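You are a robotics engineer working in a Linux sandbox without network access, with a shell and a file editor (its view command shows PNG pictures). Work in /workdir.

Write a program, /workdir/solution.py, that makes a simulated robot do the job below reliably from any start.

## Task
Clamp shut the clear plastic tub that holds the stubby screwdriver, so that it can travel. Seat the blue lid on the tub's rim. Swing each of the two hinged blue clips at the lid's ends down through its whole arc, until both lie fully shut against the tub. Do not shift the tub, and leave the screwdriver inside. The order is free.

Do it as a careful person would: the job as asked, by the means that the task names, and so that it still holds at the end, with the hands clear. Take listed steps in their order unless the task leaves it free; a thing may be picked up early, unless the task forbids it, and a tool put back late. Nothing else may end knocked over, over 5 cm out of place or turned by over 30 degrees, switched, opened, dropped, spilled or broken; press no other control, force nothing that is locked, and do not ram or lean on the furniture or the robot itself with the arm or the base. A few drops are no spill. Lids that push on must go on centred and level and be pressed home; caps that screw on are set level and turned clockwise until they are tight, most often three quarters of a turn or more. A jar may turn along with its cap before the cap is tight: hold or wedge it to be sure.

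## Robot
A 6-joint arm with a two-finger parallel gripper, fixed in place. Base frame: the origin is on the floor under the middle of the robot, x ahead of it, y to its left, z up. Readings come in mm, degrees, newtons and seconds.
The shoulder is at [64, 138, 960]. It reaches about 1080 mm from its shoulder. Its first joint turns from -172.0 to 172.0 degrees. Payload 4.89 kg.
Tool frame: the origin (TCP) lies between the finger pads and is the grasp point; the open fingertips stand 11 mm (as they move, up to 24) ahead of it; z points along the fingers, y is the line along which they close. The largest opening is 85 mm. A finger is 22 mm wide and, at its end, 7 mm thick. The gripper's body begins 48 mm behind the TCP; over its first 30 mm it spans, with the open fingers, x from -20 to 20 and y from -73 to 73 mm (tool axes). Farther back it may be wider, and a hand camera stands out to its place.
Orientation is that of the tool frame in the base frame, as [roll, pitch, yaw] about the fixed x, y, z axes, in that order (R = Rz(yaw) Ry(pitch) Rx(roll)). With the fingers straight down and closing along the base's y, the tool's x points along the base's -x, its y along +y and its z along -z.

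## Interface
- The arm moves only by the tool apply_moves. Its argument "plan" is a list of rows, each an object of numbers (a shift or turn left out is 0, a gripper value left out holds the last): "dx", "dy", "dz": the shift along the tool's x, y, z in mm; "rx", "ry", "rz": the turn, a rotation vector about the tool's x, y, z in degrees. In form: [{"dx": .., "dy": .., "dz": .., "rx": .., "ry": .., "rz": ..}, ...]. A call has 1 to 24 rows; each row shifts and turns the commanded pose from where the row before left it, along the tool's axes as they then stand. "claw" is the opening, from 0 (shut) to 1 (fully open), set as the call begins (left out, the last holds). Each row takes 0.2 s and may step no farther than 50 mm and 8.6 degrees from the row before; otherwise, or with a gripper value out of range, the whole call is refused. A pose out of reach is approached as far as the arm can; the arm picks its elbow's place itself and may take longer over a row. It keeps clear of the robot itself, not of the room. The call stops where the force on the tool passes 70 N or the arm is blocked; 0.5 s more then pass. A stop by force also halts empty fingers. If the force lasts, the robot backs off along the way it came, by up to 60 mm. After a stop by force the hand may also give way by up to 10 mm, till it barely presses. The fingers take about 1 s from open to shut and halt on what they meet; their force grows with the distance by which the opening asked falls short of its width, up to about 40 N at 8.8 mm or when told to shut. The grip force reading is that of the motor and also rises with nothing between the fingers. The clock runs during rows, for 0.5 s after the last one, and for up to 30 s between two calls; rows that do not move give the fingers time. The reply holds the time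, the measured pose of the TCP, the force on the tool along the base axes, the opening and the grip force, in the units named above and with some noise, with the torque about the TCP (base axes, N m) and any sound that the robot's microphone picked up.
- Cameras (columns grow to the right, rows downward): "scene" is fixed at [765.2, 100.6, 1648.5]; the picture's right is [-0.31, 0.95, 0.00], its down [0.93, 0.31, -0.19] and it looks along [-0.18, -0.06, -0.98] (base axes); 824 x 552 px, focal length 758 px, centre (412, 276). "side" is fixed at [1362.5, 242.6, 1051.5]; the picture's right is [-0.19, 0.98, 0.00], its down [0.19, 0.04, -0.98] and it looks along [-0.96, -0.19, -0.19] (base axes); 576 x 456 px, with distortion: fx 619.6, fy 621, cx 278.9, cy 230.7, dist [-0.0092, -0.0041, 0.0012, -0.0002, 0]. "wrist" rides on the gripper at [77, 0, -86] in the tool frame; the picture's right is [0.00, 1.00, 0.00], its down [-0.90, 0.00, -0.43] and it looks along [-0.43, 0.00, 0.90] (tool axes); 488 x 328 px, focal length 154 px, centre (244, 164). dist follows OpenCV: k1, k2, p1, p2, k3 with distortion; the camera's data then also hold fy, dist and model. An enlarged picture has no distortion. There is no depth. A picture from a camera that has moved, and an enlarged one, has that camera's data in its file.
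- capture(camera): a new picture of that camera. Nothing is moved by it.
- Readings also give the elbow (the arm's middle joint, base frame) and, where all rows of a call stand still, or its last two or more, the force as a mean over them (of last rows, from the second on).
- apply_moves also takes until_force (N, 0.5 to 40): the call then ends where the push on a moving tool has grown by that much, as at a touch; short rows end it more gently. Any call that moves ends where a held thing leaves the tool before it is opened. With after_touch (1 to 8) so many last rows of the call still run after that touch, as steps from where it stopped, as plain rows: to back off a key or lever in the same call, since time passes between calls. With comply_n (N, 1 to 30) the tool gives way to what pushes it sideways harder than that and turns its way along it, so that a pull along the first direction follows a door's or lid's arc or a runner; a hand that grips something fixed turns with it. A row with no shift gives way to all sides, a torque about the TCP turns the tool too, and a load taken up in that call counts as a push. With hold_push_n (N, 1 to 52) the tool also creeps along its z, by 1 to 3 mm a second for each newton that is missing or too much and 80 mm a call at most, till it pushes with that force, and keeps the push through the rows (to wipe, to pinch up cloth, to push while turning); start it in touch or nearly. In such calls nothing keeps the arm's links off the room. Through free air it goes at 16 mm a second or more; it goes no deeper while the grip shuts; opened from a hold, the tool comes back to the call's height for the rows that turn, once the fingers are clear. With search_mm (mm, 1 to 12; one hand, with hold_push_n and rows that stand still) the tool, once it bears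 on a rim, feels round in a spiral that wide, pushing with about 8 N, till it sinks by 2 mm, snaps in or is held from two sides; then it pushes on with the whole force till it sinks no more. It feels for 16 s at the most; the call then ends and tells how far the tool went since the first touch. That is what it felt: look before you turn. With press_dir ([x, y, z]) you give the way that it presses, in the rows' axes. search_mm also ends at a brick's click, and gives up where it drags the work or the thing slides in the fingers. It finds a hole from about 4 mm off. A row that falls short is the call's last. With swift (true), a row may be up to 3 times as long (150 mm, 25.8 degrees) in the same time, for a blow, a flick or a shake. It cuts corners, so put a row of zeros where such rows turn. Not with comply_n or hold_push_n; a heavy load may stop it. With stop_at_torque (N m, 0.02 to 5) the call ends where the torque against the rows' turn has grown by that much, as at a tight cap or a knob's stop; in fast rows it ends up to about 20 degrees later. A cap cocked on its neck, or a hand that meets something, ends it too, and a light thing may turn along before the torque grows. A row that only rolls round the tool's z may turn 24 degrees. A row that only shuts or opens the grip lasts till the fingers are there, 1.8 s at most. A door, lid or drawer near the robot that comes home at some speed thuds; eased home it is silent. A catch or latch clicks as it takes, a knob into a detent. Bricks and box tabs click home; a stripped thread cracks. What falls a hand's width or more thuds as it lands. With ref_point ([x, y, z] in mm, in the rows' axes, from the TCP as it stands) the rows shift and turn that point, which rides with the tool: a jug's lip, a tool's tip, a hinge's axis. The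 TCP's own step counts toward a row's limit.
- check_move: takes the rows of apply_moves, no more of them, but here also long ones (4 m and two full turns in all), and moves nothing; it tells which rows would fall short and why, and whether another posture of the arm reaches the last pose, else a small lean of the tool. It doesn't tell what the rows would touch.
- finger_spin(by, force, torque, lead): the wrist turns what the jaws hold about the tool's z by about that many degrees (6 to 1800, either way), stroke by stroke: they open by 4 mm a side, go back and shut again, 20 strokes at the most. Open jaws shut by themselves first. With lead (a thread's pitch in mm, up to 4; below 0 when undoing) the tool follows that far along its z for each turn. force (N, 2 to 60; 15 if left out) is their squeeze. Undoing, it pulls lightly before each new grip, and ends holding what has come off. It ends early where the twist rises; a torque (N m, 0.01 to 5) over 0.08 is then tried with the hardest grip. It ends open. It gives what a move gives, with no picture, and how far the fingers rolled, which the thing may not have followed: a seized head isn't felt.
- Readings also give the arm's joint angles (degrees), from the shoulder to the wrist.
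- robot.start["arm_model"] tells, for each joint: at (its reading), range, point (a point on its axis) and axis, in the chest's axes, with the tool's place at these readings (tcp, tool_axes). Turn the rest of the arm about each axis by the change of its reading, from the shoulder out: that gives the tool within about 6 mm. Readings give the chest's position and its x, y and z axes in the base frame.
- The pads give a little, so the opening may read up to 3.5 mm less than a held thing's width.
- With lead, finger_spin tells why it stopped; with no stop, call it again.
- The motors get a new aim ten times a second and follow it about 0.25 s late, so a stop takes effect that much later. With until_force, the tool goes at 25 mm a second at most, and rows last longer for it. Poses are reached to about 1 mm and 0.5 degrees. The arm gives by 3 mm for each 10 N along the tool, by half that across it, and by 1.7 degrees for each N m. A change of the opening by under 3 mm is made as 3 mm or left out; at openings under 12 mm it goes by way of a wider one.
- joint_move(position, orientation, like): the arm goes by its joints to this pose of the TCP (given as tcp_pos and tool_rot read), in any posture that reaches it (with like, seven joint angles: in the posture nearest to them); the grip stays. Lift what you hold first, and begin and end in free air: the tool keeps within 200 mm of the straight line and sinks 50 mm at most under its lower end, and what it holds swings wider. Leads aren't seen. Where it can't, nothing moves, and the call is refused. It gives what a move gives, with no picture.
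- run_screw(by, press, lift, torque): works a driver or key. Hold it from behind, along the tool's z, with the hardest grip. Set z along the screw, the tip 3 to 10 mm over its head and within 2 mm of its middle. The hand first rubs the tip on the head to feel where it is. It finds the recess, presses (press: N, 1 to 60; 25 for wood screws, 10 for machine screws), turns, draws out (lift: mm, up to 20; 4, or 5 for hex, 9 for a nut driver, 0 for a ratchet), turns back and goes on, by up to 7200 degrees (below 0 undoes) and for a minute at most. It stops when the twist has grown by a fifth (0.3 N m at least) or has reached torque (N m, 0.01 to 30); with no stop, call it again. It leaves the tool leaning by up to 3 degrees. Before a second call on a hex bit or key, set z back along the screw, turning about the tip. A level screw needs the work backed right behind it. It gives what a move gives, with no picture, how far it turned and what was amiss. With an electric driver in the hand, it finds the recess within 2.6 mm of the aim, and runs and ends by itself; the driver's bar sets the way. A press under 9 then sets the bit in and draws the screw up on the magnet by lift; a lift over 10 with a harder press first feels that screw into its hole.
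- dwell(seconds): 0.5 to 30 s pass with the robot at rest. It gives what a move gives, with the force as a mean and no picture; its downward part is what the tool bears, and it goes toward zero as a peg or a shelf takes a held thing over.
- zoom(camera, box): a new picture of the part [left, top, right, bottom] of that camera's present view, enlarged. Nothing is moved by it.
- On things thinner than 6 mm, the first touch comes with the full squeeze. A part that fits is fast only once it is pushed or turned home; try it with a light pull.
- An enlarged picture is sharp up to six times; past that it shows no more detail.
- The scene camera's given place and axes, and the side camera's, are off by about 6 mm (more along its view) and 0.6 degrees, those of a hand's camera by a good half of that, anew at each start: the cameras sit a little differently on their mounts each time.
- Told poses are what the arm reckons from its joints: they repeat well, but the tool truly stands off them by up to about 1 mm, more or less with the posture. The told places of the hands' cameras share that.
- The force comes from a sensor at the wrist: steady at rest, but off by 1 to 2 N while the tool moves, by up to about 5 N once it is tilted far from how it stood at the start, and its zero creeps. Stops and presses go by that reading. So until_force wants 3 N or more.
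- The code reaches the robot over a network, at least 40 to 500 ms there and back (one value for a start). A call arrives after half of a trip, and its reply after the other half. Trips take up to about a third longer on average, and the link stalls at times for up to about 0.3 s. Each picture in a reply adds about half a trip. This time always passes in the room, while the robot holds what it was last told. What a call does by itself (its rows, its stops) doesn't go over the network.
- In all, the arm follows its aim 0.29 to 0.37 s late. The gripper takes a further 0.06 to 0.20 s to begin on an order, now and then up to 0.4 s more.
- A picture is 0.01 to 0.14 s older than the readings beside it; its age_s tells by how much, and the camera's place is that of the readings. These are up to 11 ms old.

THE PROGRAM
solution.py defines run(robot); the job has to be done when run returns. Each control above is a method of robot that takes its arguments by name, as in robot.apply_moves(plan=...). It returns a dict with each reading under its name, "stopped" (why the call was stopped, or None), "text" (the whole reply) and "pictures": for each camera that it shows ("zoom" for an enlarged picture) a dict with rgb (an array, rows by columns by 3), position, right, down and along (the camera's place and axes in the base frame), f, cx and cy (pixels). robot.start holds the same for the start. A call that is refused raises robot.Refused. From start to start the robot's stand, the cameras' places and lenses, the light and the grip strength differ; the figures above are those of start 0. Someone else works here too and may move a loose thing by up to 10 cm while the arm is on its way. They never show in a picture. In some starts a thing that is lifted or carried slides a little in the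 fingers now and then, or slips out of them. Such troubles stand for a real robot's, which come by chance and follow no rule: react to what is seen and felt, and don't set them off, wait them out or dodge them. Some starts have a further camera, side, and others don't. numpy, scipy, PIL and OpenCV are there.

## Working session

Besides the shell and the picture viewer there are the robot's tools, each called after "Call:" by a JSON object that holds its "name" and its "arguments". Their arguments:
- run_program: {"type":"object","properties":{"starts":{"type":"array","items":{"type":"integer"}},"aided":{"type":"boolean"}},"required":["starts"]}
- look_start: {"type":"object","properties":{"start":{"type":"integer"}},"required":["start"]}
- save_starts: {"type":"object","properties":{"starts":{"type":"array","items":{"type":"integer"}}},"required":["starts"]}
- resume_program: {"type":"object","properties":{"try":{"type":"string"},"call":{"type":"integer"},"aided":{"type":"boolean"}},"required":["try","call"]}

Start 0 reads:
time_s: 0.0
tcp_pos: [590.2, 119.3, 1001.8]
tool_rot: [180.0, -0.1, 179.9]
ft_force: [0.0, 0.0, 0.0]
wrist_torque: [0.0, 0.0, 0.0]
gripper_width: 85.3
grasp_force: 0.1
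joint angles: [-1.5, 8.1, 0.0, 102.3, 110.4, 90.0, -1.5]
elbow: [120.1, 5.0, 1381.2]
chest position: [-0.1, -0.1, 960.0]
chest axes: [[1.0, -0.0002, 0.0], [0.0002, 1.0, 0.0], [0.0, 0.0, 1.0]]
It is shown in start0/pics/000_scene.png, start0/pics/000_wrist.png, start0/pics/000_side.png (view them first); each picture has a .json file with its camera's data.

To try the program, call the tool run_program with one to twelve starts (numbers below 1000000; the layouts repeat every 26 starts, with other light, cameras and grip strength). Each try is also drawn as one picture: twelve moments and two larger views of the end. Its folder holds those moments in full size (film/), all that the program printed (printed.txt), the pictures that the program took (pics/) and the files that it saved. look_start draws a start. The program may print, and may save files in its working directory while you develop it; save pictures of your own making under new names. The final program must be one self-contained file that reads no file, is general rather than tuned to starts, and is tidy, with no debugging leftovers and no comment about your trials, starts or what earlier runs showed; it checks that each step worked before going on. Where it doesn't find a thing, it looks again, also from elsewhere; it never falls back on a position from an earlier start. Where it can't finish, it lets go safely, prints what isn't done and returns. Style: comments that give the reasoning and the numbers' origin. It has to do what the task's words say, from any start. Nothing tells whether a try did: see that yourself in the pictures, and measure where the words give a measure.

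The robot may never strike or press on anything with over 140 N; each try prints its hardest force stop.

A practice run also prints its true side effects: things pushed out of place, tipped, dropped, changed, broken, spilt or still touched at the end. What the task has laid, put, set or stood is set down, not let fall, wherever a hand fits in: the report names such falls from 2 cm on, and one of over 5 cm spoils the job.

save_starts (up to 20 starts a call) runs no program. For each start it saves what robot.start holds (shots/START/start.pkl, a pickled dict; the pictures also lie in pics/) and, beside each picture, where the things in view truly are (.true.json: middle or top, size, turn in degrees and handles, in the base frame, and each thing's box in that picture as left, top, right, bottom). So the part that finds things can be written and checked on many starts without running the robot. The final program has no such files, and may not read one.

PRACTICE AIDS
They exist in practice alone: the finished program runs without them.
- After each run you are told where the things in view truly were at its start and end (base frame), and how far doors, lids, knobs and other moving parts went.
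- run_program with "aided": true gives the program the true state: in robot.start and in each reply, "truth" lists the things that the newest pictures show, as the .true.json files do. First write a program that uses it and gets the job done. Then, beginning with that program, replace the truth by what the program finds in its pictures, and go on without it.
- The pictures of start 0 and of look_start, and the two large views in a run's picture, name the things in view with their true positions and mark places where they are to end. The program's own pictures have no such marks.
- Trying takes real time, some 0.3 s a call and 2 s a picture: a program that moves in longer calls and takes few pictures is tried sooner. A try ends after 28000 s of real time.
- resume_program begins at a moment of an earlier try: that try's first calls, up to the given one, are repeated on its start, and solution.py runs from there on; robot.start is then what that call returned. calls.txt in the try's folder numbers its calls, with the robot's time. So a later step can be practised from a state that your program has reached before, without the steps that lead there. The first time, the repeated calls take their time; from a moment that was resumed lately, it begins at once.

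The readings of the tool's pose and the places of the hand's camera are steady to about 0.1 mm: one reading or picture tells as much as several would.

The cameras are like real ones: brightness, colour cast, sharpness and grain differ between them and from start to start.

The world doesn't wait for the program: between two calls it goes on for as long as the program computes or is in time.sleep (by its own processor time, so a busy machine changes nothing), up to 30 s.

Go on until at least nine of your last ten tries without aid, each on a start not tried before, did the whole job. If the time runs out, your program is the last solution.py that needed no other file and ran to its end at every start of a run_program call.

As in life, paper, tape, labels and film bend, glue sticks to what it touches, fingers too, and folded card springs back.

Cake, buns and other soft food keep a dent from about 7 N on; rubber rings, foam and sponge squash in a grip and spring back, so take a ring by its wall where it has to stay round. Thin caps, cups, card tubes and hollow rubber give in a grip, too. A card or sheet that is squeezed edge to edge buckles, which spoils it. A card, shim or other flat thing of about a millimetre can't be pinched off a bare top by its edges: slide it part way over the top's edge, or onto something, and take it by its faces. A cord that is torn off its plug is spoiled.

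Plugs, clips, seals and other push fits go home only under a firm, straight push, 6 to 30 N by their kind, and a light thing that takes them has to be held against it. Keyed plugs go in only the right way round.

```bash
cd /workdir; ls -laR . | head -50; cat start0/pics/*.json
```

```text
.:
total 16
drwxr-xr-x  4 agent agent 4096 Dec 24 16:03 .
drwxr-xr-x 22 root  root  4096 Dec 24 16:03 ..
drwxr-xr-x  2 agent agent 4096 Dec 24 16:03 pics
drwxr-xr-x  3 agent agent 4096 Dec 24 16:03 start0

./pics:
total 8
drwxr-xr-x 2 agent agent 4096 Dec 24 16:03 .
drwxr-xr-x 4 agent agent 4096 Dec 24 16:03 ..

./start0:
total 12
drwxr-xr-x 3 agent agent 4096 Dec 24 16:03 .
drwxr-xr-x 4 agent agent 4096 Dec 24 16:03 ..
drwxr-xr-x 2 agent agent 4096 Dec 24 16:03 pics

./start0/pics:
total 1308
drwxr-xr-x 2 agent agent   4096 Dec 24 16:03 .
drwxr-xr-x 3 agent agent   4096 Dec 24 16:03 ..
-rw-r--r-- 1 agent agent    195 Jan  1  1970 000_scene.json
-rw-r--r-- 1 agent agent 673007 Jan  1  1970 000_scene.png
-rw-r--r-- 1 agent agent    276 Jan  1  1970 000_side.json
-rw-r--r-- 1 agent agent 383365 Jan  1  1970 000_side.png
-rw-r--r-- 1 agent agent    188 Jan  1  1970 000_wrist.json
-rw-r--r-- 1 agent agent 256140 Jan  1  1970 000_wrist.png
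{"position": [765.2, 100.6, 1648.5], "right": [-0.3135, 0.9496, 0.0], "down": [0.9314, 0.3075, -0.1949], "along": [-0.185, -0.0611, -0.9808], "f": 758.3, "cx": 412.0, "cy": 276.0, "age_s": 0.086}{"position": [1362.5, 242.6, 1051.5], "right": [-0.1902, 0.9817, 0.0], "down": [0.1855, 0.0359, -0.982], "along": [-0.9641, -0.1868, -0.1889], "f": 619.6, "cx": 278.9, "cy": 230.7, "fy": 621.0, "dist": [-0.0092, -0.0041, 0.0012, -0.0002, 0], "model": "radial", "age_s": 0.094}{"position": [513.0, 119.7, 1087.5], "right": [0.0002, 1.0, -0.0005], "down": [0.9028, -0.0, 0.43], "along": [0.43, -0.0005, -0.9028], "f": 154.0, "cx": 244.0, "cy": 164.0, "age_s": 0.039}
```

View /workdir/start0/pics/000_scene.png

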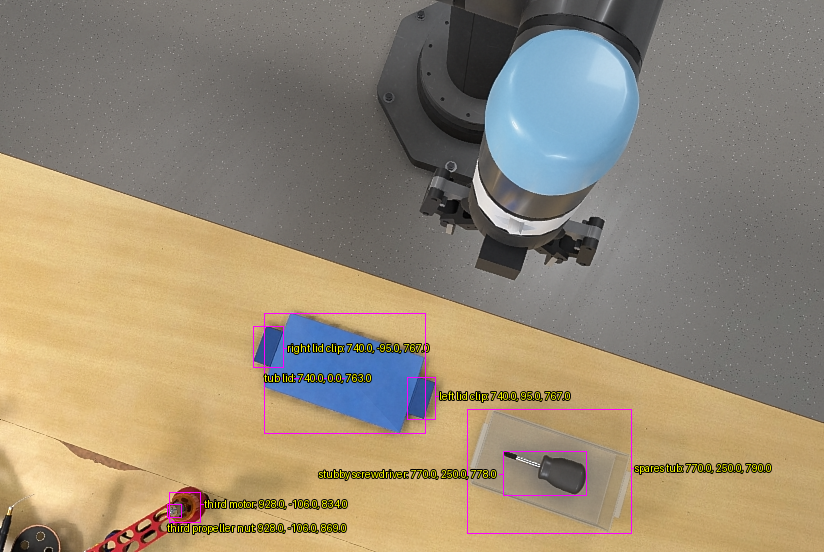

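View /workdir/start0/pics/000_wrist.png

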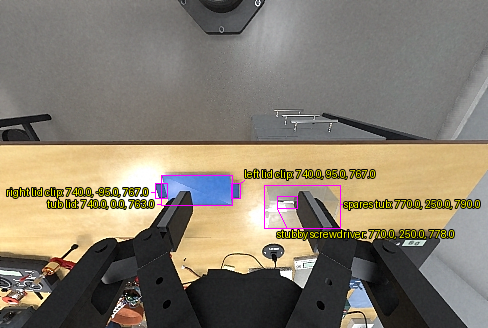

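View /workdir/start0/pics/000_side.png

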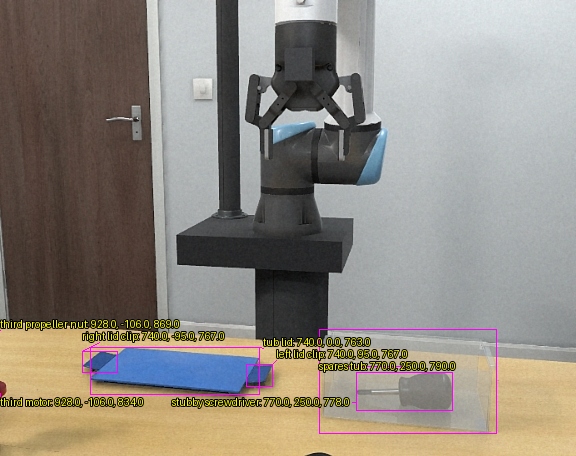

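Call:
{"name": "save_starts", "arguments": {"starts": [0,1,2,3,4,5,6,7,8,9,10,11,12]}}

```text
shots/0: start.pkl, pics/000_scene.true.json, pics/000_wrist.true.json, pics/000_side.true.json
shots/1: start.pkl, pics/000_scene.true.json, pics/000_wrist.true.json, pics/000_side.true.json
shots/2: start.pkl, pics/000_scene.true.json, pics/000_wrist.true.json, pics/000_side.true.json
shots/3: start.pkl, pics/000_scene.true.json, pics/000_wrist.true.json, pics/000_side.true.json
shots/4: start.pkl, pics/000_scene.true.json, pics/000_wrist.true.json, pics/000_side.true.json
shots/5: start.pkl, pics/000_scene.true.json, pics/000_wrist.true.json, pics/000_side.true.json
shots/6: start.pkl, pics/000_scene.true.json, pics/000_wrist.true.json, pics/000_side.true.json
shots/7: start.pkl, pics/000_scene.true.json, pics/000_wrist.true.json, pics/000_side.true.json
shots/8: start.pkl, pics/000_scene.true.json, pics/000_wrist.true.json, pics/000_side.true.json
shots/9: start.pkl, pics/000_scene.true.json, pics/000_wrist.true.json, pics/000_side.true.json
shots/10: start.pkl, pics/000_scene.true.json, pics/000_wrist.true.json, pics/000_side.true.json
shots/11: start.pkl, pics/000_scene.true.json, pics/000_wrist.true.json, pics/000_side.true.json
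shots/12: start.pkl, pics/000_scene.true.json, pics/000_wrist.true.json, pics/000_side.true.json
```

```bash
cd /workdir; ls -R shots | head -30; cat shots/0/pics/*.true.json; python3 -c "
import pickle
d=pickle.load(open('shots/0/start.pkl','rb'))
for k,v in d.items():
    if k!='pictures': print(k,v)
"; nproc; python3 -V; python3 -c "import cv2,scipy,numpy;print(cv2.__version__,scipy.__version__,numpy.__version__)"; pip list 2>/dev/null
```

```text
shots:
0
1
10
11
12
2
3
4
5
6
7
8
9

shots/0:
pics
start.pkl

shots/0/pics:
000_scene.json
000_scene.png
000_scene.true.json
000_side.json
000_side.png
000_side.true.json
000_wrist.json
000_wrist.png
000_wrist.true.json

{"time_s": 0.0, "things": [{"name": "spares tub", "centre": [770.0, 250.0, 790.0], "size": [166.0, 84.0, 60.0], "yaw": -90.0, "tilt": 0, "foot_top_z": [760.0, 820.0], "box": [467, 409, 631, 533]}, {"name": "right lid clip", "centre": [740.0, -95.0, 767.0], "handles": [[740.0, -103.0, 769.0]], "moves": "turns", "axis": [-1.0, 0.0, 0.0], "pivot": [740.0, -86.0, 765.0], "now": 99.9, "shut_open": [0.0, 100.0], "box": [253, 326, 283, 367]}, {"name": "left lid clip", "centre": [740.0, 95.0, 767.0], "handles": [[740.0, 103.0, 769.0]], "moves": "turns", "axis": [1.0, 0.0, 0.0], "pivot": [740.0, 85.0, 765.0], "now": 99.9, "shut_open": [0.0, 100.0], "box": [407, 377, 435, 419]}, {"name": "tub lid", "centre": [740.0, 0.0, 763.0], "size": [168.0, 92.0, 7.0], "yaw": -90.0, "tilt": 0, "foot_top_z": [760.0, 767.0], "box": [264, 313, 425, 433]}, {"name": "stubby screwdriver", "centre": [770.0, 250.0, 778.0], "size": [95.0, 36.0, 33.0], "yaw": -90.0, "tilt": 0, "foot_top_z": [762.0, 795.0], "handles": [[770.0, 276.0, 778.0]], "box": [503, 451, 586, 495]}, {"name": "third propeller nut", "centre": [928.0, -106.0, 869.0], "size":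 [12.0, 10.0, 17.0], "yaw": -90.0, "tilt": 0, "foot_top_z": [860.0, 877.0], "box": [167, 504, 181, 517]}, {"name": "third motor", "centre": [928.0, -106.0, 834.0], "moves": "turns", "axis": [0.0, 0.0, 1.0], "pivot": [928.0, -106.0, 816.0], "now": 0.0, "shut_open": [0.0, 360.0], "box": [169, 492, 200, 522]}]}{"time_s": 0.0, "things": [{"name": "spares tub", "centre": [770.0, 250.0, 790.0], "size": [166.0, 84.0, 60.0], "yaw": -90.0, "tilt": 0, "foot_top_z": [760.0, 820.0], "box": [319, 329, 496, 433]}, {"name": "right lid clip", "centre": [740.0, -95.0, 767.0], "handles": [[740.0, -103.0, 769.0]], "moves": "turns", "axis": [-1.0, 0.0, 0.0], "pivot": [740.0, -86.0, 765.0], "now": 99.9, "shut_open": [0.0, 100.0], "box": [82, 351, 117, 372]}, {"name": "left lid clip", "centre": [740.0, 95.0, 767.0], "handles": [[740.0, 103.0, 769.0]], "moves": "turns", "axis": [1.0, 0.0, 0.0], "pivot": [740.0, 85.0, 765.0], "now": 99.9, "shut_open": [0.0, 100.0], "box": [246, 364, 272, 386]}, {"name": "tub lid", "centre": [740.0, 0.0, 763.0], "size": [168.0, 92.0, 7.0], "yaw": -90.0, "tilt": 0, "foot_top_z": [760.0, 767.0], "box": [90, 347, 259, 394]}, {"name": "stubby screwdriver", "centre": [770.0, 250.0, 778.0], "size": [95.0, 36.0, 33.0], "yaw": -90.0, "tilt": 0, "foot_top_z": [762.0, 795.0], "handles": [[770.0, 276.0, 778.0]], "box": [356, 372, 452, 410]}, {"name": "third propeller nut", "centre": [928.0, -106.0, 869.0], "size": [12.0, 10.0, 17.0], "yaw": -90.0, "tilt": 0, "foot_top_z": [860.0, 877.0], "box": [-21, 323, -16, 343]}, {"name": "third motor", "centre": [928.0, -106.0, 834.0], "moves": "turns", "axis": [0.0, 0.0, 1.0], "pivot": [928.0, -106.0, 816.0], "now": 0.0, "shut_open": [0.0, 360.0], "box": [-21, 343, -1, 389]}]}{"time_s": 0.0, "things": [{"name": "spares tub", "centre":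 [770.0, 250.0, 790.0], "size": [166.0, 84.0, 60.0], "yaw": -90.0, "tilt": 0, "foot_top_z": [760.0, 820.0], "box": [264, 185, 340, 228]}, {"name": "right lid clip", "centre": [740.0, -95.0, 767.0], "handles": [[740.0, -103.0, 769.0]], "moves": "turns", "axis": [-1.0, 0.0, 0.0], "pivot": [740.0, -86.0, 765.0], "now": 99.9, "shut_open": [0.0, 100.0], "box": [155, 183, 167, 198]}, {"name": "left lid clip", "centre": [740.0, 95.0, 767.0], "handles": [[740.0, 103.0, 769.0]], "moves": "turns", "axis": [1.0, 0.0, 0.0], "pivot": [740.0, 85.0, 765.0], "now": 99.9, "shut_open": [0.0, 100.0], "box": [231, 183, 240, 198]}, {"name": "tub lid", "centre": [740.0, 0.0, 763.0], "size": [168.0, 92.0, 7.0], "yaw": -90.0, "tilt": 0, "foot_top_z": [760.0, 767.0], "box": [161, 175, 232, 205]}, {"name": "stubby screwdriver", "centre": [770.0, 250.0, 778.0], "size": [95.0, 36.0, 33.0], "yaw": -90.0, "tilt": 0, "foot_top_z": [762.0, 795.0], "handles": [[770.0, 276.0, 778.0]], "box": [277, 196, 297, 208]}, {"name": "third propeller nut", "centre": [928.0, -106.0, 869.0], "size": [12.0, 10.0, 17.0], "yaw": -90.0, "tilt": 0, "foot_top_z": [860.0, 877.0]}, {"name": "third motor", "centre": [928.0, -106.0, 834.0], "moves": "turns", "axis": [0.0, 0.0, 1.0], "pivot": [928.0, -106.0, 816.0], "now": 0.0, "shut_open": [0.0, 360.0]}]}stopped None
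text time_s: 0.0
tcp_pos: [590.2, 119.3, 1001.8]
tool_rot: [180.0, -0.1, 179.9]
ft_force: [0.0, 0.0, 0.0]
wrist_torque: [0.0, 0.0, 0.0]
gripper_width: 85.3
grasp_force: 0.1
joint angles: [-1.5, 8.1, 0.0, 102.3, 110.4, 90.0, -1.5]
elbow: [120.1, 5.0, 1381.2]
chest position: [-0.1, -0.1, 960.0]
chest axes: [[1.0, -0.0002, 0.0], [0.0002, 1.0, 0.0], [0.0, 0.0, 1.0]]
time_s 0.0
tcp_pos [590.2, 119.3, 1001.8]
tool_rot [180.0, -0.1, 179.9]
ft_force [0.0, 0.0, 0.0]
wrist_torque [0.0, 0.0, 0.0]
gripper_width 85.3
grasp_force 0.1
joint angles [-1.5, 8.1, 0.0, 102.3, 110.4, 90.0, -1.5]
elbow [120.1, 5.0, 1381.2]
chest position [-0.1, -0.1, 960.0]
chest axes [[1.0, -0.0002, 0.0], [0.0002, 1.0, 0.0], [0.0, 0.0, 1.0]]
arm_model {'at': [-1.55, 8.09, 0.0, 102.34, 110.36, 90.05, -1.51], 'range': [[-170.0, 170.0], [-95.0, 112.0], [0.0, 0.0], [2.0, 164.0], [-66.0, 273.0], [-170.0, 170.0], [-175.0, 175.0]], 'point': [[60.0, 0.0, 0.0], [63.7, 138.0, 0.0], [63.7, 138.0, 0.0], [119.9, 5.4, 420.8], [487.2, -4.5, 284.0], [490.6, 122.4, 284.0], [590.4, 119.6, 183.8]], 'axis': [[0.0, 0.0, 1.0], [0.027, 0.9996, 0.0], [0.0, 0.0, 0.0], [0.027, 0.9996, 0.0], [-0.027, -0.9996, 0.0], [-0.9996, 0.027, 0.0012], [-0.0012, -0.0008, -1.0]], 'slides': [False, False, False, False, False, False, False], 'tcp': [590.3, 119.5, 41.8], 'tool_axes': [[-1.0, 0.0007, 0.0012], [0.0007, 1.0, -0.0008], [-0.0012, -0.0008, -1.0]]}
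2
Python 3.13.15
4.12.0 1.16.1 2.3.5
```

Call:
{"name": "save_starts", "arguments": {"starts": [13,14,15,16,17,18,19,20,21,22,23,24,25]}}

```text
shots/13: start.pkl, pics/000_scene.true.json, pics/000_wrist.true.json, pics/000_side.true.json
shots/14: start.pkl, pics/000_scene.true.json, pics/000_wrist.true.json, pics/000_side.true.json
shots/15: start.pkl, pics/000_scene.true.json, pics/000_wrist.true.json, pics/000_side.true.json
shots/16: start.pkl, pics/000_scene.true.json, pics/000_wrist.true.json, pics/000_side.true.json
shots/17: start.pkl, pics/000_scene.true.json, pics/000_wrist.true.json, pics/000_side.true.json
shots/18: start.pkl, pics/000_scene.true.json, pics/000_wrist.true.json, pics/000_side.true.json
shots/19: start.pkl, pics/000_scene.true.json, pics/000_wrist.true.json, pics/000_side.true.json
shots/20: start.pkl, pics/000_scene.true.json, pics/000_wrist.true.json, pics/000_side.true.json
shots/21: start.pkl, pics/000_scene.true.json, pics/000_wrist.true.json, pics/000_side.true.json
shots/22: start.pkl, pics/000_scene.true.json, pics/000_wrist.true.json, pics/000_side.true.json
shots/23: start.pkl, pics/000_scene.true.json, pics/000_wrist.true.json, pics/000_side.true.json
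shots/24: start.pkl, pics/000_scene.true.json, pics/000_wrist.true.json, pics/000_side.true.json
shots/25: start.pkl, pics/000_scene.true.json, pics/000_wrist.true.json, pics/000_side.true.json
```

```bash
cd /workdir; cat > /tmp/ls.py <<'E'
import pickle,json,glob,os
for s in range(26):
    d=pickle.load(open(f'shots/{s}/start.pkl','rb'))
    th={}
    for f in glob.glob(f'shots/{s}/pics/*.true.json'):
        for t in json.load(open(f))['things']: th[t['name']]=t
    print(s,d['tcp_pos'],d['tool_rot'],list(d['pictures']),d['chest position'],d['pictures']['scene']['position'])
    for n,t in th.items():
        print('    ',n,t['centre'],t.get('size'),t.get('yaw'),t.get('tilt'),t.get('now'),t.get('pivot'))
E
python3 /tmp/ls.py
```

```text
0 [590.2, 119.3, 1001.8] [180.0, -0.1, 179.9] ['scene', 'wrist', 'side'] [-0.1, -0.1, 960.0] [ 765.2  100.6 1648.5]
     spares tub [770.0, 250.0, 790.0] [166.0, 84.0, 60.0] -90.0 0 None None
     right lid clip [740.0, -95.0, 767.0] None None None 99.9 [740.0, -86.0, 765.0]
     left lid clip [740.0, 95.0, 767.0] None None None 99.9 [740.0, 85.0, 765.0]
     tub lid [740.0, 0.0, 763.0] [168.0, 92.0, 7.0] -90.0 0 None None
     stubby screwdriver [770.0, 250.0, 778.0] [95.0, 36.0, 33.0] -90.0 0 None None
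     third propeller nut [928.0, -106.0, 869.0] [12.0, 10.0, 17.0] -90.0 0 None None
     third motor [928.0, -106.0, 834.0] None None None 0.0 [928.0, -106.0, 816.0]
1 [528.2, 187.4, 1099.1] [-180.0, 0.1, -180.0] ['scene', 'wrist', 'side'] [0.1, -0.1, 960.0] [ 782.2  115.2 1661.6]
     spares tub [770.0, 350.0, 790.0] [166.0, 84.0, 60.0] -90.0 0 None None
     right lid clip [740.0, 5.0, 767.0] None None None 99.9 [740.0, 14.0, 765.0]
     left lid clip [740.0, 195.0, 767.0] None None None 99.9 [740.0, 185.0, 765.0]
     tub lid [740.0, 100.0, 763.0] [168.0, 92.0, 7.0] -90.0 0 None None
     stubby screwdriver [770.0, 350.0, 778.0] [95.0, 36.0, 33.0] -90.0 0 None None
2 [598.1, -185.0, 1083.7] [-179.9, 0.0, 179.9] ['scene', 'wrist', 'side'] [-0.2, -0.1, 960.0] [ 860.9   93.  1669.8]
     spares tub [770.0, 300.0, 790.0] [166.0, 84.0, 60.0] -90.0 0 None None
     right lid clip [740.0, -45.0, 767.0] None None None 99.9 [740.0, -36.0, 765.0]
     left lid clip [740.0, 145.0, 767.0] None None None 99.9 [740.0, 135.0, 765.0]
     third propeller nut [928.0, -56.0, 869.0] [12.0, 10.0, 17.0] -90.0 0 None None
     tub lid [740.0, 50.0, 763.0] [168.0, 92.0, 7.0] -90.0 0 None None
     third motor [928.0, -56.0, 834.0] None None None 0.0 [928.0, -56.0, 816.0]
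3 [637.2, -44.4, 1064.3] [-180.0, 0.0, -180.0] ['scene', 'wrist', 'side'] [0.1, -0.1, 960.2] [ 387.7  127.2 1608. ]
     spares tub [770.0, 250.0, 790.0] [166.0, 84.0, 60.0] -90.0 0 None None
     right lid clip [740.0, -95.0, 767.0] None None None 99.9 [740.0, -86.0, 765.0]
     left lid clip [740.0, 95.0, 767.0] None None None 99.9 [740.0, 85.0, 765.0]
     tub lid [740.0, 0.0, 763.0] [168.0, 92.0, 7.0] -90.0 0 None None
     third propeller nut [928.0, -106.0, 869.0] [12.0, 10.0, 17.0] -90.0 0 None None
     third motor [928.0, -106.0, 834.0] None None None 0.0 [928.0, -106.0, 816.0]
     stubby screwdriver [770.0, 250.0, 778.0] [95.0, 36.0, 33.0] -90.0 0 None None
4 [600.1, 4.2, 1079.7] [180.0, 0.1, -180.0] ['scene', 'wrist', 'side'] [-0.0, -0.2, 959.9] [ 659.2  318.9 1658.3]
     spares tub [770.0, 350.0, 790.0] [166.0, 84.0, 60.0] -90.0 0 None None
     right lid clip [740.0, 5.0, 767.0] None None None 99.9 [740.0, 14.0, 765.0]
     left lid clip [740.0, 195.0, 767.0] None None None 99.9 [740.0, 185.0, 765.0]
     tub lid [740.0, 100.0, 763.0] [168.0, 92.0, 7.0] -90.0 0 None None
     third propeller nut [928.0, -6.0, 869.0] [12.0, 10.0, 17.0] -90.0 0 None None
     third motor [928.0, -6.0, 834.0] None None None 0.0 [928.0, -6.0, 816.0]
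5 [581.7, -164.6, 1102.7] [180.0, 0.0, -180.0] ['scene', 'wrist', 'side'] [-0.1, -0.0, 960.0] [ 384.3  250.  1645.9]
     spares tub [770.0, 300.0, 790.0] [166.0, 84.0, 60.0] -90.0 0 None None
     right lid clip [740.0, -45.0, 767.0] None None None 99.9 [740.0, -36.0, 765.0]
     left lid clip [740.0, 145.0, 767.0] None None None 99.9 [740.0, 135.0, 765.0]
     tub lid [740.0, 50.0, 763.0] [168.0, 92.0, 7.0] -90.0 0 None None
     third propeller nut [928.0, -56.0, 869.0] [12.0, 10.0, 17.0] -90.0 0 None None
6 [398.2, 367.7, 1046.4] [180.0, 0.0, 179.9] ['scene', 'wrist', 'side'] [-0.0, 0.1, 959.9] [ 557.7  -93.  1677.4]
     spares tub [770.0, 250.0, 790.0] [166.0, 84.0, 60.0] -90.0 0 None None
     right lid clip [740.0, -95.0, 767.0] None None None 99.9 [740.0, -86.0, 765.0]
     left lid clip [740.0, 95.0, 767.0] None None None 99.9 [740.0, 85.0, 765.0]
7 [405.6, 213.0, 1020.8] [180.0, 0.0, 180.0] ['scene', 'wrist', 'side'] [-0.1, -0.0, 960.0] [ 479.6  -15.9 1613.5]
     spares tub [770.0, 350.0, 790.0] [166.0, 84.0, 60.0] -90.0 0 None None
     right lid clip [740.0, 5.0, 767.0] None None None 99.9 [740.0, 14.0, 765.0]
     left lid clip [740.0, 195.0, 767.0] None None None 99.9 [740.0, 185.0, 765.0]
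     tub lid [740.0, 100.0, 763.0] [168.0, 92.0, 7.0] -90.0 0 None None
8 [427.3, -307.2, 1000.8] [-180.0, 0.0, -180.0] ['scene', 'wrist', 'side'] [0.1, -0.1, 960.2] [ 875.   -56.9 1724.3]
     spares tub [770.0, 300.0, 790.0] [166.0, 84.0, 60.0] -90.0 0 None None
     right lid clip [740.0, -45.0, 767.0] None None None 99.9 [740.0, -36.0, 765.0]
     left lid clip [740.0, 145.0, 767.0] None None None 99.9 [740.0, 135.0, 765.0]
9 [555.3, -74.4, 1101.6] [-180.0, -0.1, -180.0] ['scene', 'wrist', 'side'] [0.2, -0.2, 959.9] [ 547.3  305.5 1630.9]
     spares tub [770.0, 250.0, 790.0] [166.0, 84.0, 60.0] -90.0 0 None None
     right lid clip [740.0, -95.0, 767.0] None None None 99.9 [740.0, -86.0, 765.0]
     left lid clip [740.0, 95.0, 767.0] None None None 99.9 [740.0, 85.0, 765.0]
     tub lid [740.0, 0.0, 763.0] [168.0, 92.0, 7.0] -90.0 0 None None
     third propeller nut [928.0, -105.0, 869.0] [12.0, 10.0, 17.0] -90.0 0 None None
10 [368.3, 405.3, 1031.4] [180.0, -0.1, 180.0] ['scene', 'wrist', 'side'] [-0.0, 0.0, 960.0] [ 620.8  -81.8 1643.9]
     spares tub [770.0, 350.0, 790.0] [166.0, 84.0, 60.0] -90.0 0 None None
     right lid clip [740.0, 5.0, 767.0] None None None 99.9 [740.0, 14.0, 765.0]
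     left lid clip [740.0, 195.0, 767.0] None None None 99.9 [740.0, 185.0, 765.0]
11 [445.6, 438.1, 1088.2] [-180.0, 0.0, -180.0] ['scene', 'wrist', 'side'] [-0.1, -0.1, 960.0] [ 675.1  -64.4 1691.4]
     spares tub [770.0, 300.0, 790.0] [166.0, 84.0, 60.0] -90.0 0 None None
     right lid clip [740.0, -45.0, 767.0] None None None 99.9 [740.0, -36.0, 765.0]
     left lid clip [740.0, 145.0, 767.0] None None None 99.9 [740.0, 135.0, 765.0]
12 [552.1, 95.0, 1023.4] [180.0, 0.0, -180.0] ['scene', 'wrist', 'side'] [0.1, 0.1, 959.9] [ 748.9   -4.9 1642.3]
     spares tub [770.0, 250.0, 790.0] [166.0, 84.0, 60.0] -90.0 0 None None
     right lid clip [740.0, -95.0, 767.0] None None None 99.9 [740.0, -86.0, 765.0]
     left lid clip [740.0, 95.0, 767.0] None None None 99.9 [740.0, 85.0, 765.0]
     tub lid [740.0, 0.0, 763.0] [168.0, 92.0, 7.0] -90.0 0 None None
     stubby screwdriver [770.0, 250.0, 778.0] [95.0, 36.0, 33.0] -90.0 0 None None
13 [382.8, 378.0, 1049.9] [179.9, 0.1, -179.7] ['scene', 'wrist', 'side'] [0.0, 0.1, 960.1] [ 655.4   82.  1667.8]
     spares tub [770.0, 350.0, 790.0] [166.0, 84.0, 60.0] -90.0 0 None None
     right lid clip [740.0, 5.0, 767.0] None None None 99.9 [740.0, 14.0, 765.0]
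     left lid clip [740.0, 195.0, 767.0] None None None 99.9 [740.0, 185.0, 765.0]
14 [540.1, -187.2, 1081.2] [179.9, 0.0, -179.9] ['scene', 'wrist', 'side'] [-0.0, 0.0, 960.1] [ 818.6  201.7 1688.3]
     spares tub [770.0, 300.0, 790.0] [166.0, 84.0, 60.0] -90.0 0 None None
     right lid clip [740.0, -45.0, 767.0] None None None 99.9 [740.0, -36.0, 765.0]
     left lid clip [740.0, 145.0, 767.0] None None None 99.9 [740.0, 135.0, 765.0]
     tub lid [740.0, 50.0, 763.0] [168.0, 92.0, 7.0] -90.0 0 None None
15 [442.9, 235.5, 1094.9] [180.0, 0.1, -179.9] ['scene', 'wrist', 'side'] [-0.1, -0.1, 960.0] [ 563.4  378.3 1602.5]
     spares tub [770.0, 250.0, 790.0] [166.0, 84.0, 60.0] -90.0 0 None None
     right lid clip [740.0, -95.0, 767.0] None None None 99.9 [740.0, -86.0, 765.0]
     left lid clip [740.0, 95.0, 767.0] None None None 99.9 [740.0, 85.0, 765.0]
16 [587.3, 120.6, 1025.4] [-179.9, 0.0, -180.0] ['scene', 'wrist', 'side'] [0.1, 0.2, 959.9] [ 621.3  394.  1639.7]
     spares tub [770.0, 350.0, 790.0] [166.0, 84.0, 60.0] -90.0 0 None None
     right lid clip [740.0, 5.0, 767.0] None None None 99.9 [740.0, 14.0, 765.0]
     left lid clip [740.0, 195.0, 767.0] None None None 99.9 [740.0, 185.0, 765.0]
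     tub lid [740.0, 100.0, 763.0] [168.0, 92.0, 7.0] -90.0 0 None None
     stubby screwdriver [770.0, 350.0, 778.0] [95.0, 36.0, 33.0] -90.0 0 None None
     third propeller nut [928.0, -6.0, 869.0] [12.0, 10.0, 17.0] -90.0 0 None None
     third motor [928.0, -6.0, 834.0] None None None 0.0 [928.0, -6.0, 816.0]
17 [490.5, 320.9, 1015.6] [180.0, 0.0, -180.0] ['scene', 'wrist', 'side'] [-0.0, 0.1, 960.1] [ 578.   176.1 1658.4]
     spares tub [770.0, 300.0, 790.0] [166.0, 84.0, 60.0] -90.0 0 None None
     right lid clip [740.0, -45.0, 767.0] None None None 99.9 [740.0, -36.0, 765.0]
     left lid clip [740.0, 145.0, 767.0] None None None 99.9 [740.0, 135.0, 765.0]
     stubby screwdriver [770.0, 300.0, 778.0] [95.0, 36.0, 33.0] -90.0 0 None None
     tub lid [740.0, 50.0, 763.0] [168.0, 92.0, 7.0] -90.0 0 None None
18 [612.2, 7.6, 1028.7] [-180.0, 0.0, -180.0] ['scene', 'wrist', 'side'] [0.0, 0.0, 959.9] [ 869.5  291.3 1599.5]
     spares tub [770.0, 250.0, 790.0] [166.0, 84.0, 60.0] -90.0 0 None None
     right lid clip [740.0, -95.0, 767.0] None None None 99.9 [740.0, -86.0, 765.0]
     left lid clip [740.0, 95.0, 767.0] None None None 99.9 [740.0, 85.0, 765.0]
     tub lid [740.0, 0.0, 763.0] [168.0, 92.0, 7.0] -90.0 0 None None
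     third propeller nut [928.0, -105.0, 869.0] [12.0, 10.0, 17.0] -90.0 0 None None
     third motor [928.0, -105.0, 834.0] None None None 0.0 [928.0, -105.0, 816.0]
     stubby screwdriver [770.0, 250.0, 778.0] [95.0, 36.0, 33.0] -90.0 0 None None
19 [344.9, 413.5, 1036.0] [180.0, 0.0, -180.0] ['scene', 'wrist', 'side'] [0.1, -0.0, 960.1] [ 823.8  171.  1669.5]
     spares tub [770.0, 350.0, 790.0] [166.0, 84.0, 60.0] -90.0 0 None None
     right lid clip [740.0, 5.0, 767.0] None None None 99.9 [740.0, 14.0, 765.0]
     left lid clip [740.0, 195.0, 767.0] None None None 99.9 [740.0, 185.0, 765.0]
20 [577.3, -221.0, 1064.3] [180.0, 0.0, 180.0] ['scene', 'wrist', 'side'] [-0.1, 0.0, 960.0] [ 773.5    8.7 1695.6]
     spares tub [770.0, 300.0, 790.0] [166.0, 84.0, 60.0] -90.0 0 None None
     right lid clip [740.0, -45.0, 767.0] None None None 99.9 [740.0, -36.0, 765.0]
     left lid clip [740.0, 145.0, 767.0] None None None 99.9 [740.0, 135.0, 765.0]
     third propeller nut [928.0, -56.0, 869.0] [12.0, 10.0, 17.0] -90.0 0 None None
     tub lid [740.0, 50.0, 763.0] [168.0, 92.0, 7.0] -90.0 0 None None
21 [380.0, -279.0, 1063.5] [180.0, 0.0, 179.9] ['scene', 'wrist', 'side'] [-0.1, 0.0, 960.1] [ 354.3  125.2 1747.9]
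     spares tub [770.0, 300.0, 790.0] [166.0, 84.0, 60.0] -90.0 0 None None
     right lid clip [740.0, -45.0, 767.0] None None None 99.9 [740.0, -36.0, 765.0]
     left lid clip [740.0, 145.0, 767.0] None None None 99.9 [740.0, 135.0, 765.0]
22 [420.5, -233.3, 1052.0] [180.0, 0.0, -180.0] ['scene', 'wrist', 'side'] [-0.0, -0.0, 960.2] [ 531.   138.  1746.9]
     spares tub [770.0, 300.0, 790.0] [166.0, 84.0, 60.0] -90.0 0 None None
     right lid clip [740.0, -45.0, 767.0] None None None 99.9 [740.0, -36.0, 765.0]
     left lid clip [740.0, 145.0, 767.0] None None None 99.9 [740.0, 135.0, 765.0]
23 [409.6, 329.7, 1080.4] [-180.0, 0.0, 180.0] ['scene', 'wrist', 'side'] [-0.0, 0.1, 960.0] [ 676.6  132.1 1677.7]
     spares tub [770.0, 300.0, 790.0] [166.0, 84.0, 60.0] -90.0 0 None None
     right lid clip [740.0, -45.0, 767.0] None None None 99.9 [740.0, -36.0, 765.0]
     left lid clip [740.0, 145.0, 767.0] None None None 99.9 [740.0, 135.0, 765.0]
24 [586.4, -92.1, 1037.7] [180.0, 0.0, -180.0] ['scene', 'wrist', 'side'] [-0.2, -0.2, 959.8] [ 761.   161.6 1652.9]
     spares tub [770.0, 300.0, 790.0] [166.0, 84.0, 60.0] -90.0 0 None None
     right lid clip [740.0, -45.0, 767.0] None None None 99.9 [740.0, -36.0, 765.0]
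     left lid clip [740.0, 145.0, 767.0] None None None 99.9 [740.0, 135.0, 765.0]
     tub lid [740.0, 50.0, 763.0] [168.0, 92.0, 7.0] -90.0 0 None None
     third propeller nut [928.0, -55.0, 869.0] [12.0, 10.0, 17.0] -90.0 0 None None
     third motor [928.0, -55.0, 834.0] None None None 0.0 [928.0, -55.0, 816.0]
25 [456.6, -263.1, 1007.4] [-180.0, 0.0, -180.0] ['scene', 'wrist', 'side'] [-0.0, 0.2, 960.1] [ 705.7  -49.2 1734. ]
     spares tub [770.0, 300.0, 790.0] [166.0, 84.0, 60.0] -90.0 0 None None
     right lid clip [740.0, -45.0, 767.0] None None None 99.9 [740.0, -36.0, 765.0]
     left lid clip [740.0, 145.0, 767.0] None None None 99.9 [740.0, 135.0, 765.0]
```

```bash
cd /workdir; cat > /tmp/mont.py <<'E'
import pickle,numpy as np,cv2
for cam,sc,nc in (('scene',0.5,4),('side',0.65,4),('wrist',0.8,4)):
    ims=[]
    for s in range(26):
        d=pickle.load(open(f'shots/{s}/start.pkl','rb'))
        im=d['pictures'][cam]['rgb'][:,:,::-1].copy()
        if s<3: print(cam,im.shape,{k:v for k,v in d['pictures'][cam].items() if k!='rgb'})
        w,h={'scene':(412,276),'side':(380,300),'wrist':(390,262)}[cam]
        im=cv2.resize(im,(w,h),interpolation=cv2.INTER_AREA)
        cv2.putText(im,str(s),(5,20),0,0.7,(0,0,255),2)
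        ims.append(im)
    while len(ims)%nc: ims.append(ims[0]*0)
    rows=[np.hstack(ims[i:i+nc]) for i in range(0,len(ims),nc)]
    cv2.imwrite(f'/tmp/m_{cam}.png',np.vstack(rows))
E
python3 /tmp/mont.py
```

```text
scene (552, 824, 3) {'position': array([ 765.2,  100.6, 1648.5]), 'right': array([-0.3135,  0.9496,  0.    ]), 'down': array([ 0.9314,  0.3075, -0.1949]), 'along': array([-0.185 , -0.0611, -0.9808]), 'f': 758.3, 'cx': 412.0, 'cy': 276.0, 'age_s': 0.086}
scene (552, 824, 3) {'position': array([ 782.2,  115.2, 1661.6]), 'right': array([0.3189, 0.9478, 0.    ]), 'down': array([ 0.9248, -0.3112, -0.2188]), 'along': array([-0.2073,  0.0698, -0.9758]), 'f': 758.3, 'cx': 412.0, 'cy': 276.0, 'age_s': 0.083}
scene (552, 824, 3) {'position': array([ 860.9,   93. , 1669.8]), 'right': array([-0.1418,  0.9899,  0.    ]), 'down': array([ 0.95  ,  0.1361, -0.281 ]), 'along': array([-0.2782, -0.0399, -0.9597]), 'f': 758.3, 'cx': 412.0, 'cy': 276.0, 'age_s': 0.089}
side (456, 576, 3) {'position': array([1362.5,  242.6, 1051.5]), 'right': array([-0.1902,  0.9817,  0.    ]), 'down': array([ 0.1855,  0.0359, -0.982 ]), 'along': array([-0.9641, -0.1868, -0.1889]), 'f': 619.6, 'cx': 278.9, 'cy': 230.7, 'fy': 621.0, 'dist': array([-0.0092, -0.0041,  0.0012, -0.0002,  0.    ]), 'model': 'radial', 'age_s': 0.094}
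side (456, 576, 3) {'position': array([1358.8,  210.2, 1169.5]), 'right': array([-0.0112,  0.9999,  0.    ]), 'down': array([ 0.3249,  0.0036, -0.9457]), 'along': array([-0.9457, -0.0106, -0.325 ]), 'f': 619.6, 'cx': 278.9, 'cy': 230.7, 'fy': 621.0, 'dist': array([-0.0092, -0.0041,  0.0012, -0.0002,  0.    ]), 'model': 'radial', 'age_s': 0.106}
side (456, 576, 3) {'position': array([1277.4,  524. , 1090.1]), 'right': array([-0.5214,  0.8533,  0.    ]), 'down': array([ 0.1981,  0.1211, -0.9727]), 'along': array([-0.83  , -0.5071, -0.2322]), 'f': 619.6, 'cx': 278.9, 'cy': 230.7, 'fy': 621.0, 'dist': array([-0.0092, -0.0041,  0.0012, -0.0002,  0.    ]), 'model': 'radial', 'age_s': 0.068}
wrist (328, 488, 3) {'position': array([ 513. ,  119.7, 1087.5]), 'right': array([ 2.e-04,  1.e+00, -5.e-04]), 'down': array([ 0.9028, -0.    ,  0.43  ]), 'along': array([ 4.300e-01, -5.000e-04, -9.028e-01]), 'f': 154.0, 'cx': 244.0, 'cy': 164.0, 'age_s': 0.039}
wrist (328, 488, 3) {'position': array([ 451.8,  187.5, 1184.8]), 'right': array([2.6e-03, 1.0e+00, 4.0e-04]), 'down': array([ 0.9022, -0.0025,  0.4314]), 'along': array([ 4.314e-01, -8.000e-04, -9.022e-01]), 'f': 154.0, 'cx': 244.0, 'cy': 164.0, 'age_s': 0.036}
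wrist (328, 488, 3) {'position': array([ 521.9, -184.2, 1168.3]), 'right': array([1.4e-03, 1.0e+00, 1.0e-04]), 'down': array([ 0.9023, -0.0013,  0.4309]), 'along': array([ 4.309e-01, -5.000e-04, -9.023e-01]), 'f': 154.0, 'cx': 244.0, 'cy': 164.0, 'age_s': 0.04}
```

View /tmp/m_scene.png

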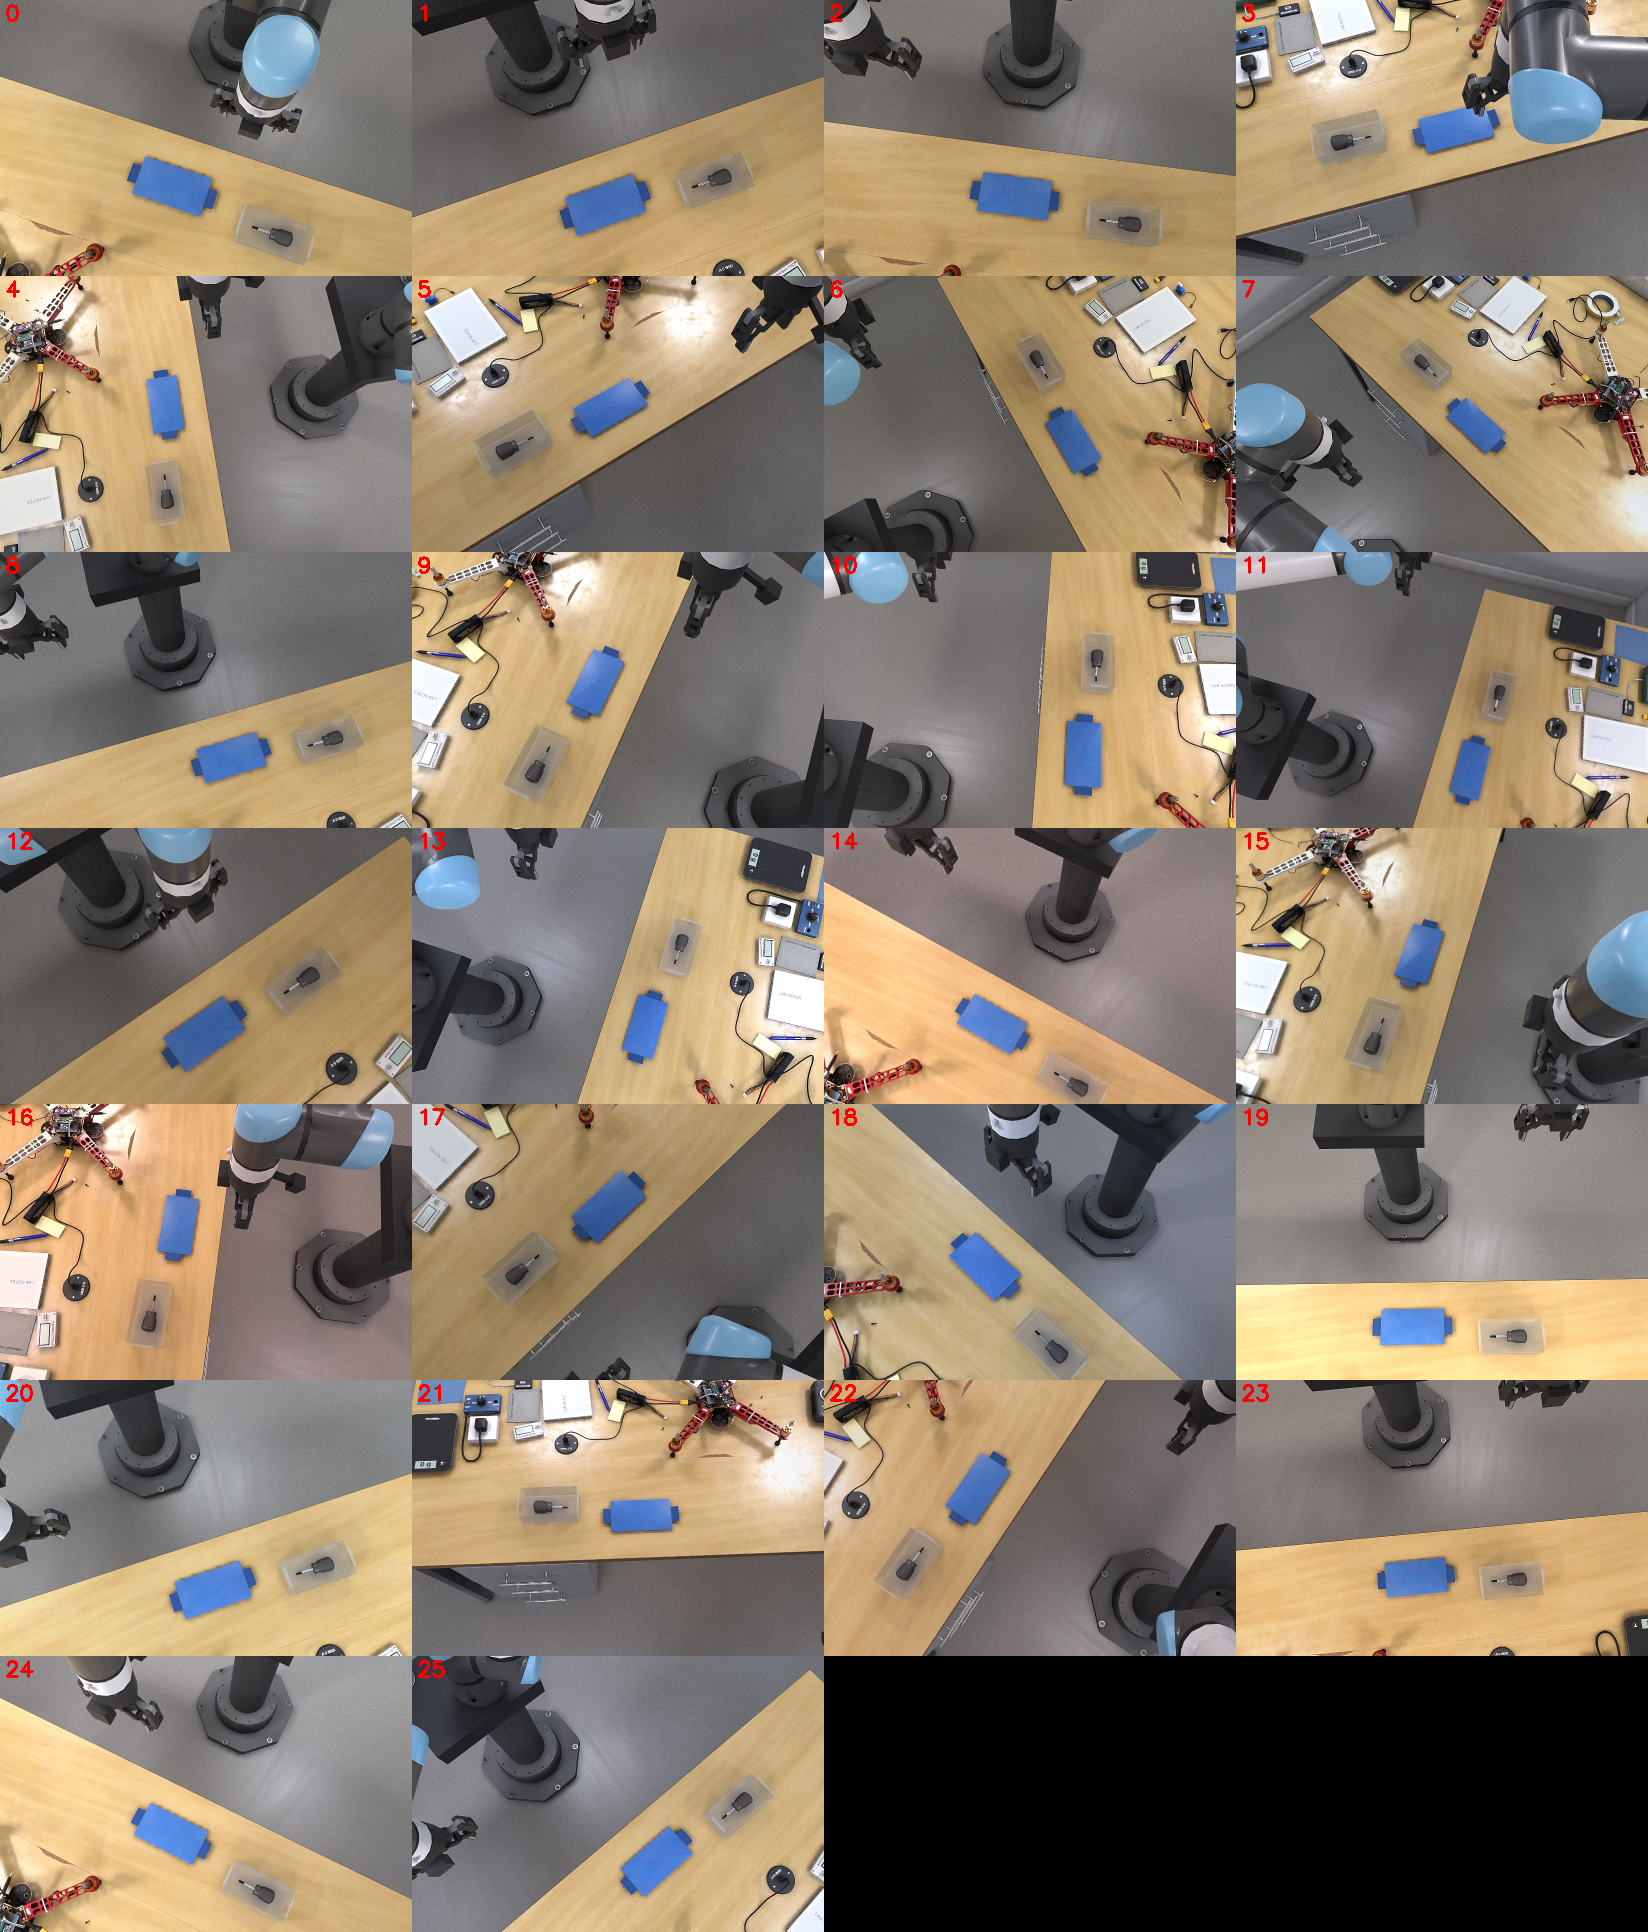

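```bash
cd /workdir; mkdir -p dev; cat > dev/lib.py <<'E'
import numpy as np, cv2, time
from scipy.spatial.transform import Rotation as Rot
def R_of(r): return Rot.from_euler('xyz', r['tool_rot'], degrees=True).as_matrix()
def Rdown(yaw=0.0):
    return Rot.from_euler('z',yaw,degrees=True).as_matrix() @ np.diag([-1.,1,-1])
class Arm:
    def __init__(s, robot):
        s.r=robot; s.last=robot.start
        s.p=np.array(s.last['tcp_pos'],float); s.R=R_of(s.last)
    def sync(s):
        s.p=np.array(s.last['tcp_pos'],float); s.R=R_of(s.last)
    def rows(s,p,R,step=40,ang=8):
        n=max(1,int(np.ceil(max(np.linalg.norm(p-s.p)/step, Rot.from_matrix(s.R.T@R).magnitude()*57.3/ang))))
        rv=Rot.from_matrix(s.R.T@R).as_rotvec()/n
        dR=Rot.from_rotvec(rv).as_matrix()
        out=[];Rc=s.R.copy()
        for i in range(n):
            d=Rc.T@(p-s.p)/n
            out.append(dict(zip(('dx','dy','dz','rx','ry','rz'),map(float,list(d)+list(np.degrees(rv))))))
            Rc=Rc@dR
        return out
    def go(s,p,R=None,step=40,ang=8,claw=None,**kw):
        p=np.array(p,float); R=s.R if R is None else R
        rows=s.rows(p,R,step,ang)
        for i in range(0,len(rows),24):
            ch=rows[i:i+24]
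            if claw is not None: ch[0]['claw']=claw
            s.last=s.r.apply_moves(plan=ch,**kw)
            if s.last['stopped']: 
                print('stopped',s.last['stopped']); s.sync(); return s.last
        s.p=p; s.R=R
        return s.last
def proj(c,P):
    d=np.asarray(P,float)-c['position']
    z=d@c['along']
    return np.stack([c['cx']+c['f']*(d@c['right'])/z, c['cy']+c.get('fy',c['f'])*(d@c['down'])/z],-1)
def zoom_at(robot,cam,c,P,half):
    u,v=proj(c,P); h,w=c['rgb'].shape[:2]
    box=[max(0,u-half),max(0,v-half*h/w),min(w,u+half),min(h,v+half*h/w)]
    return robot.zoom(camera=cam,box=[int(round(b)) for b in box])
E
cat > dev/e1.py <<'E'
def run(robot):
    a=Arm(robot)
    st=robot.start
    for cam in ('side','scene'):
        c=st['pictures'][cam]
        zoom_at(robot,cam,c,[740,0,765],110)
        zoom_at(robot,cam,c,[740,90,765],45)
        zoom_at(robot,cam,c,[770,250,790],110)
        zoom_at(robot,cam,c,[770,170,800],45)
    r=a.go([720,0,900],Rdown(0))
    print(r['text']); print(r.keys(), r['pictures'].keys())
    r=robot.capture(camera='wrist'); print(r['text'])
    c=r['pictures']['wrist']
    zoom_at(robot,'wrist',c,[740,0,765],100)
    r=a.go([750,250,900],Rdown(0))
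    r=robot.capture(camera='wrist'); c=r['pictures']['wrist']
    z=zoom_at(robot,'wrist',c,[770,250,790],120)
    print(z['text'],z['pictures']['zoom']['rgb'].shape)
E
cat dev/lib.py dev/e1.py > solution.py
```

```text
(no output)
```

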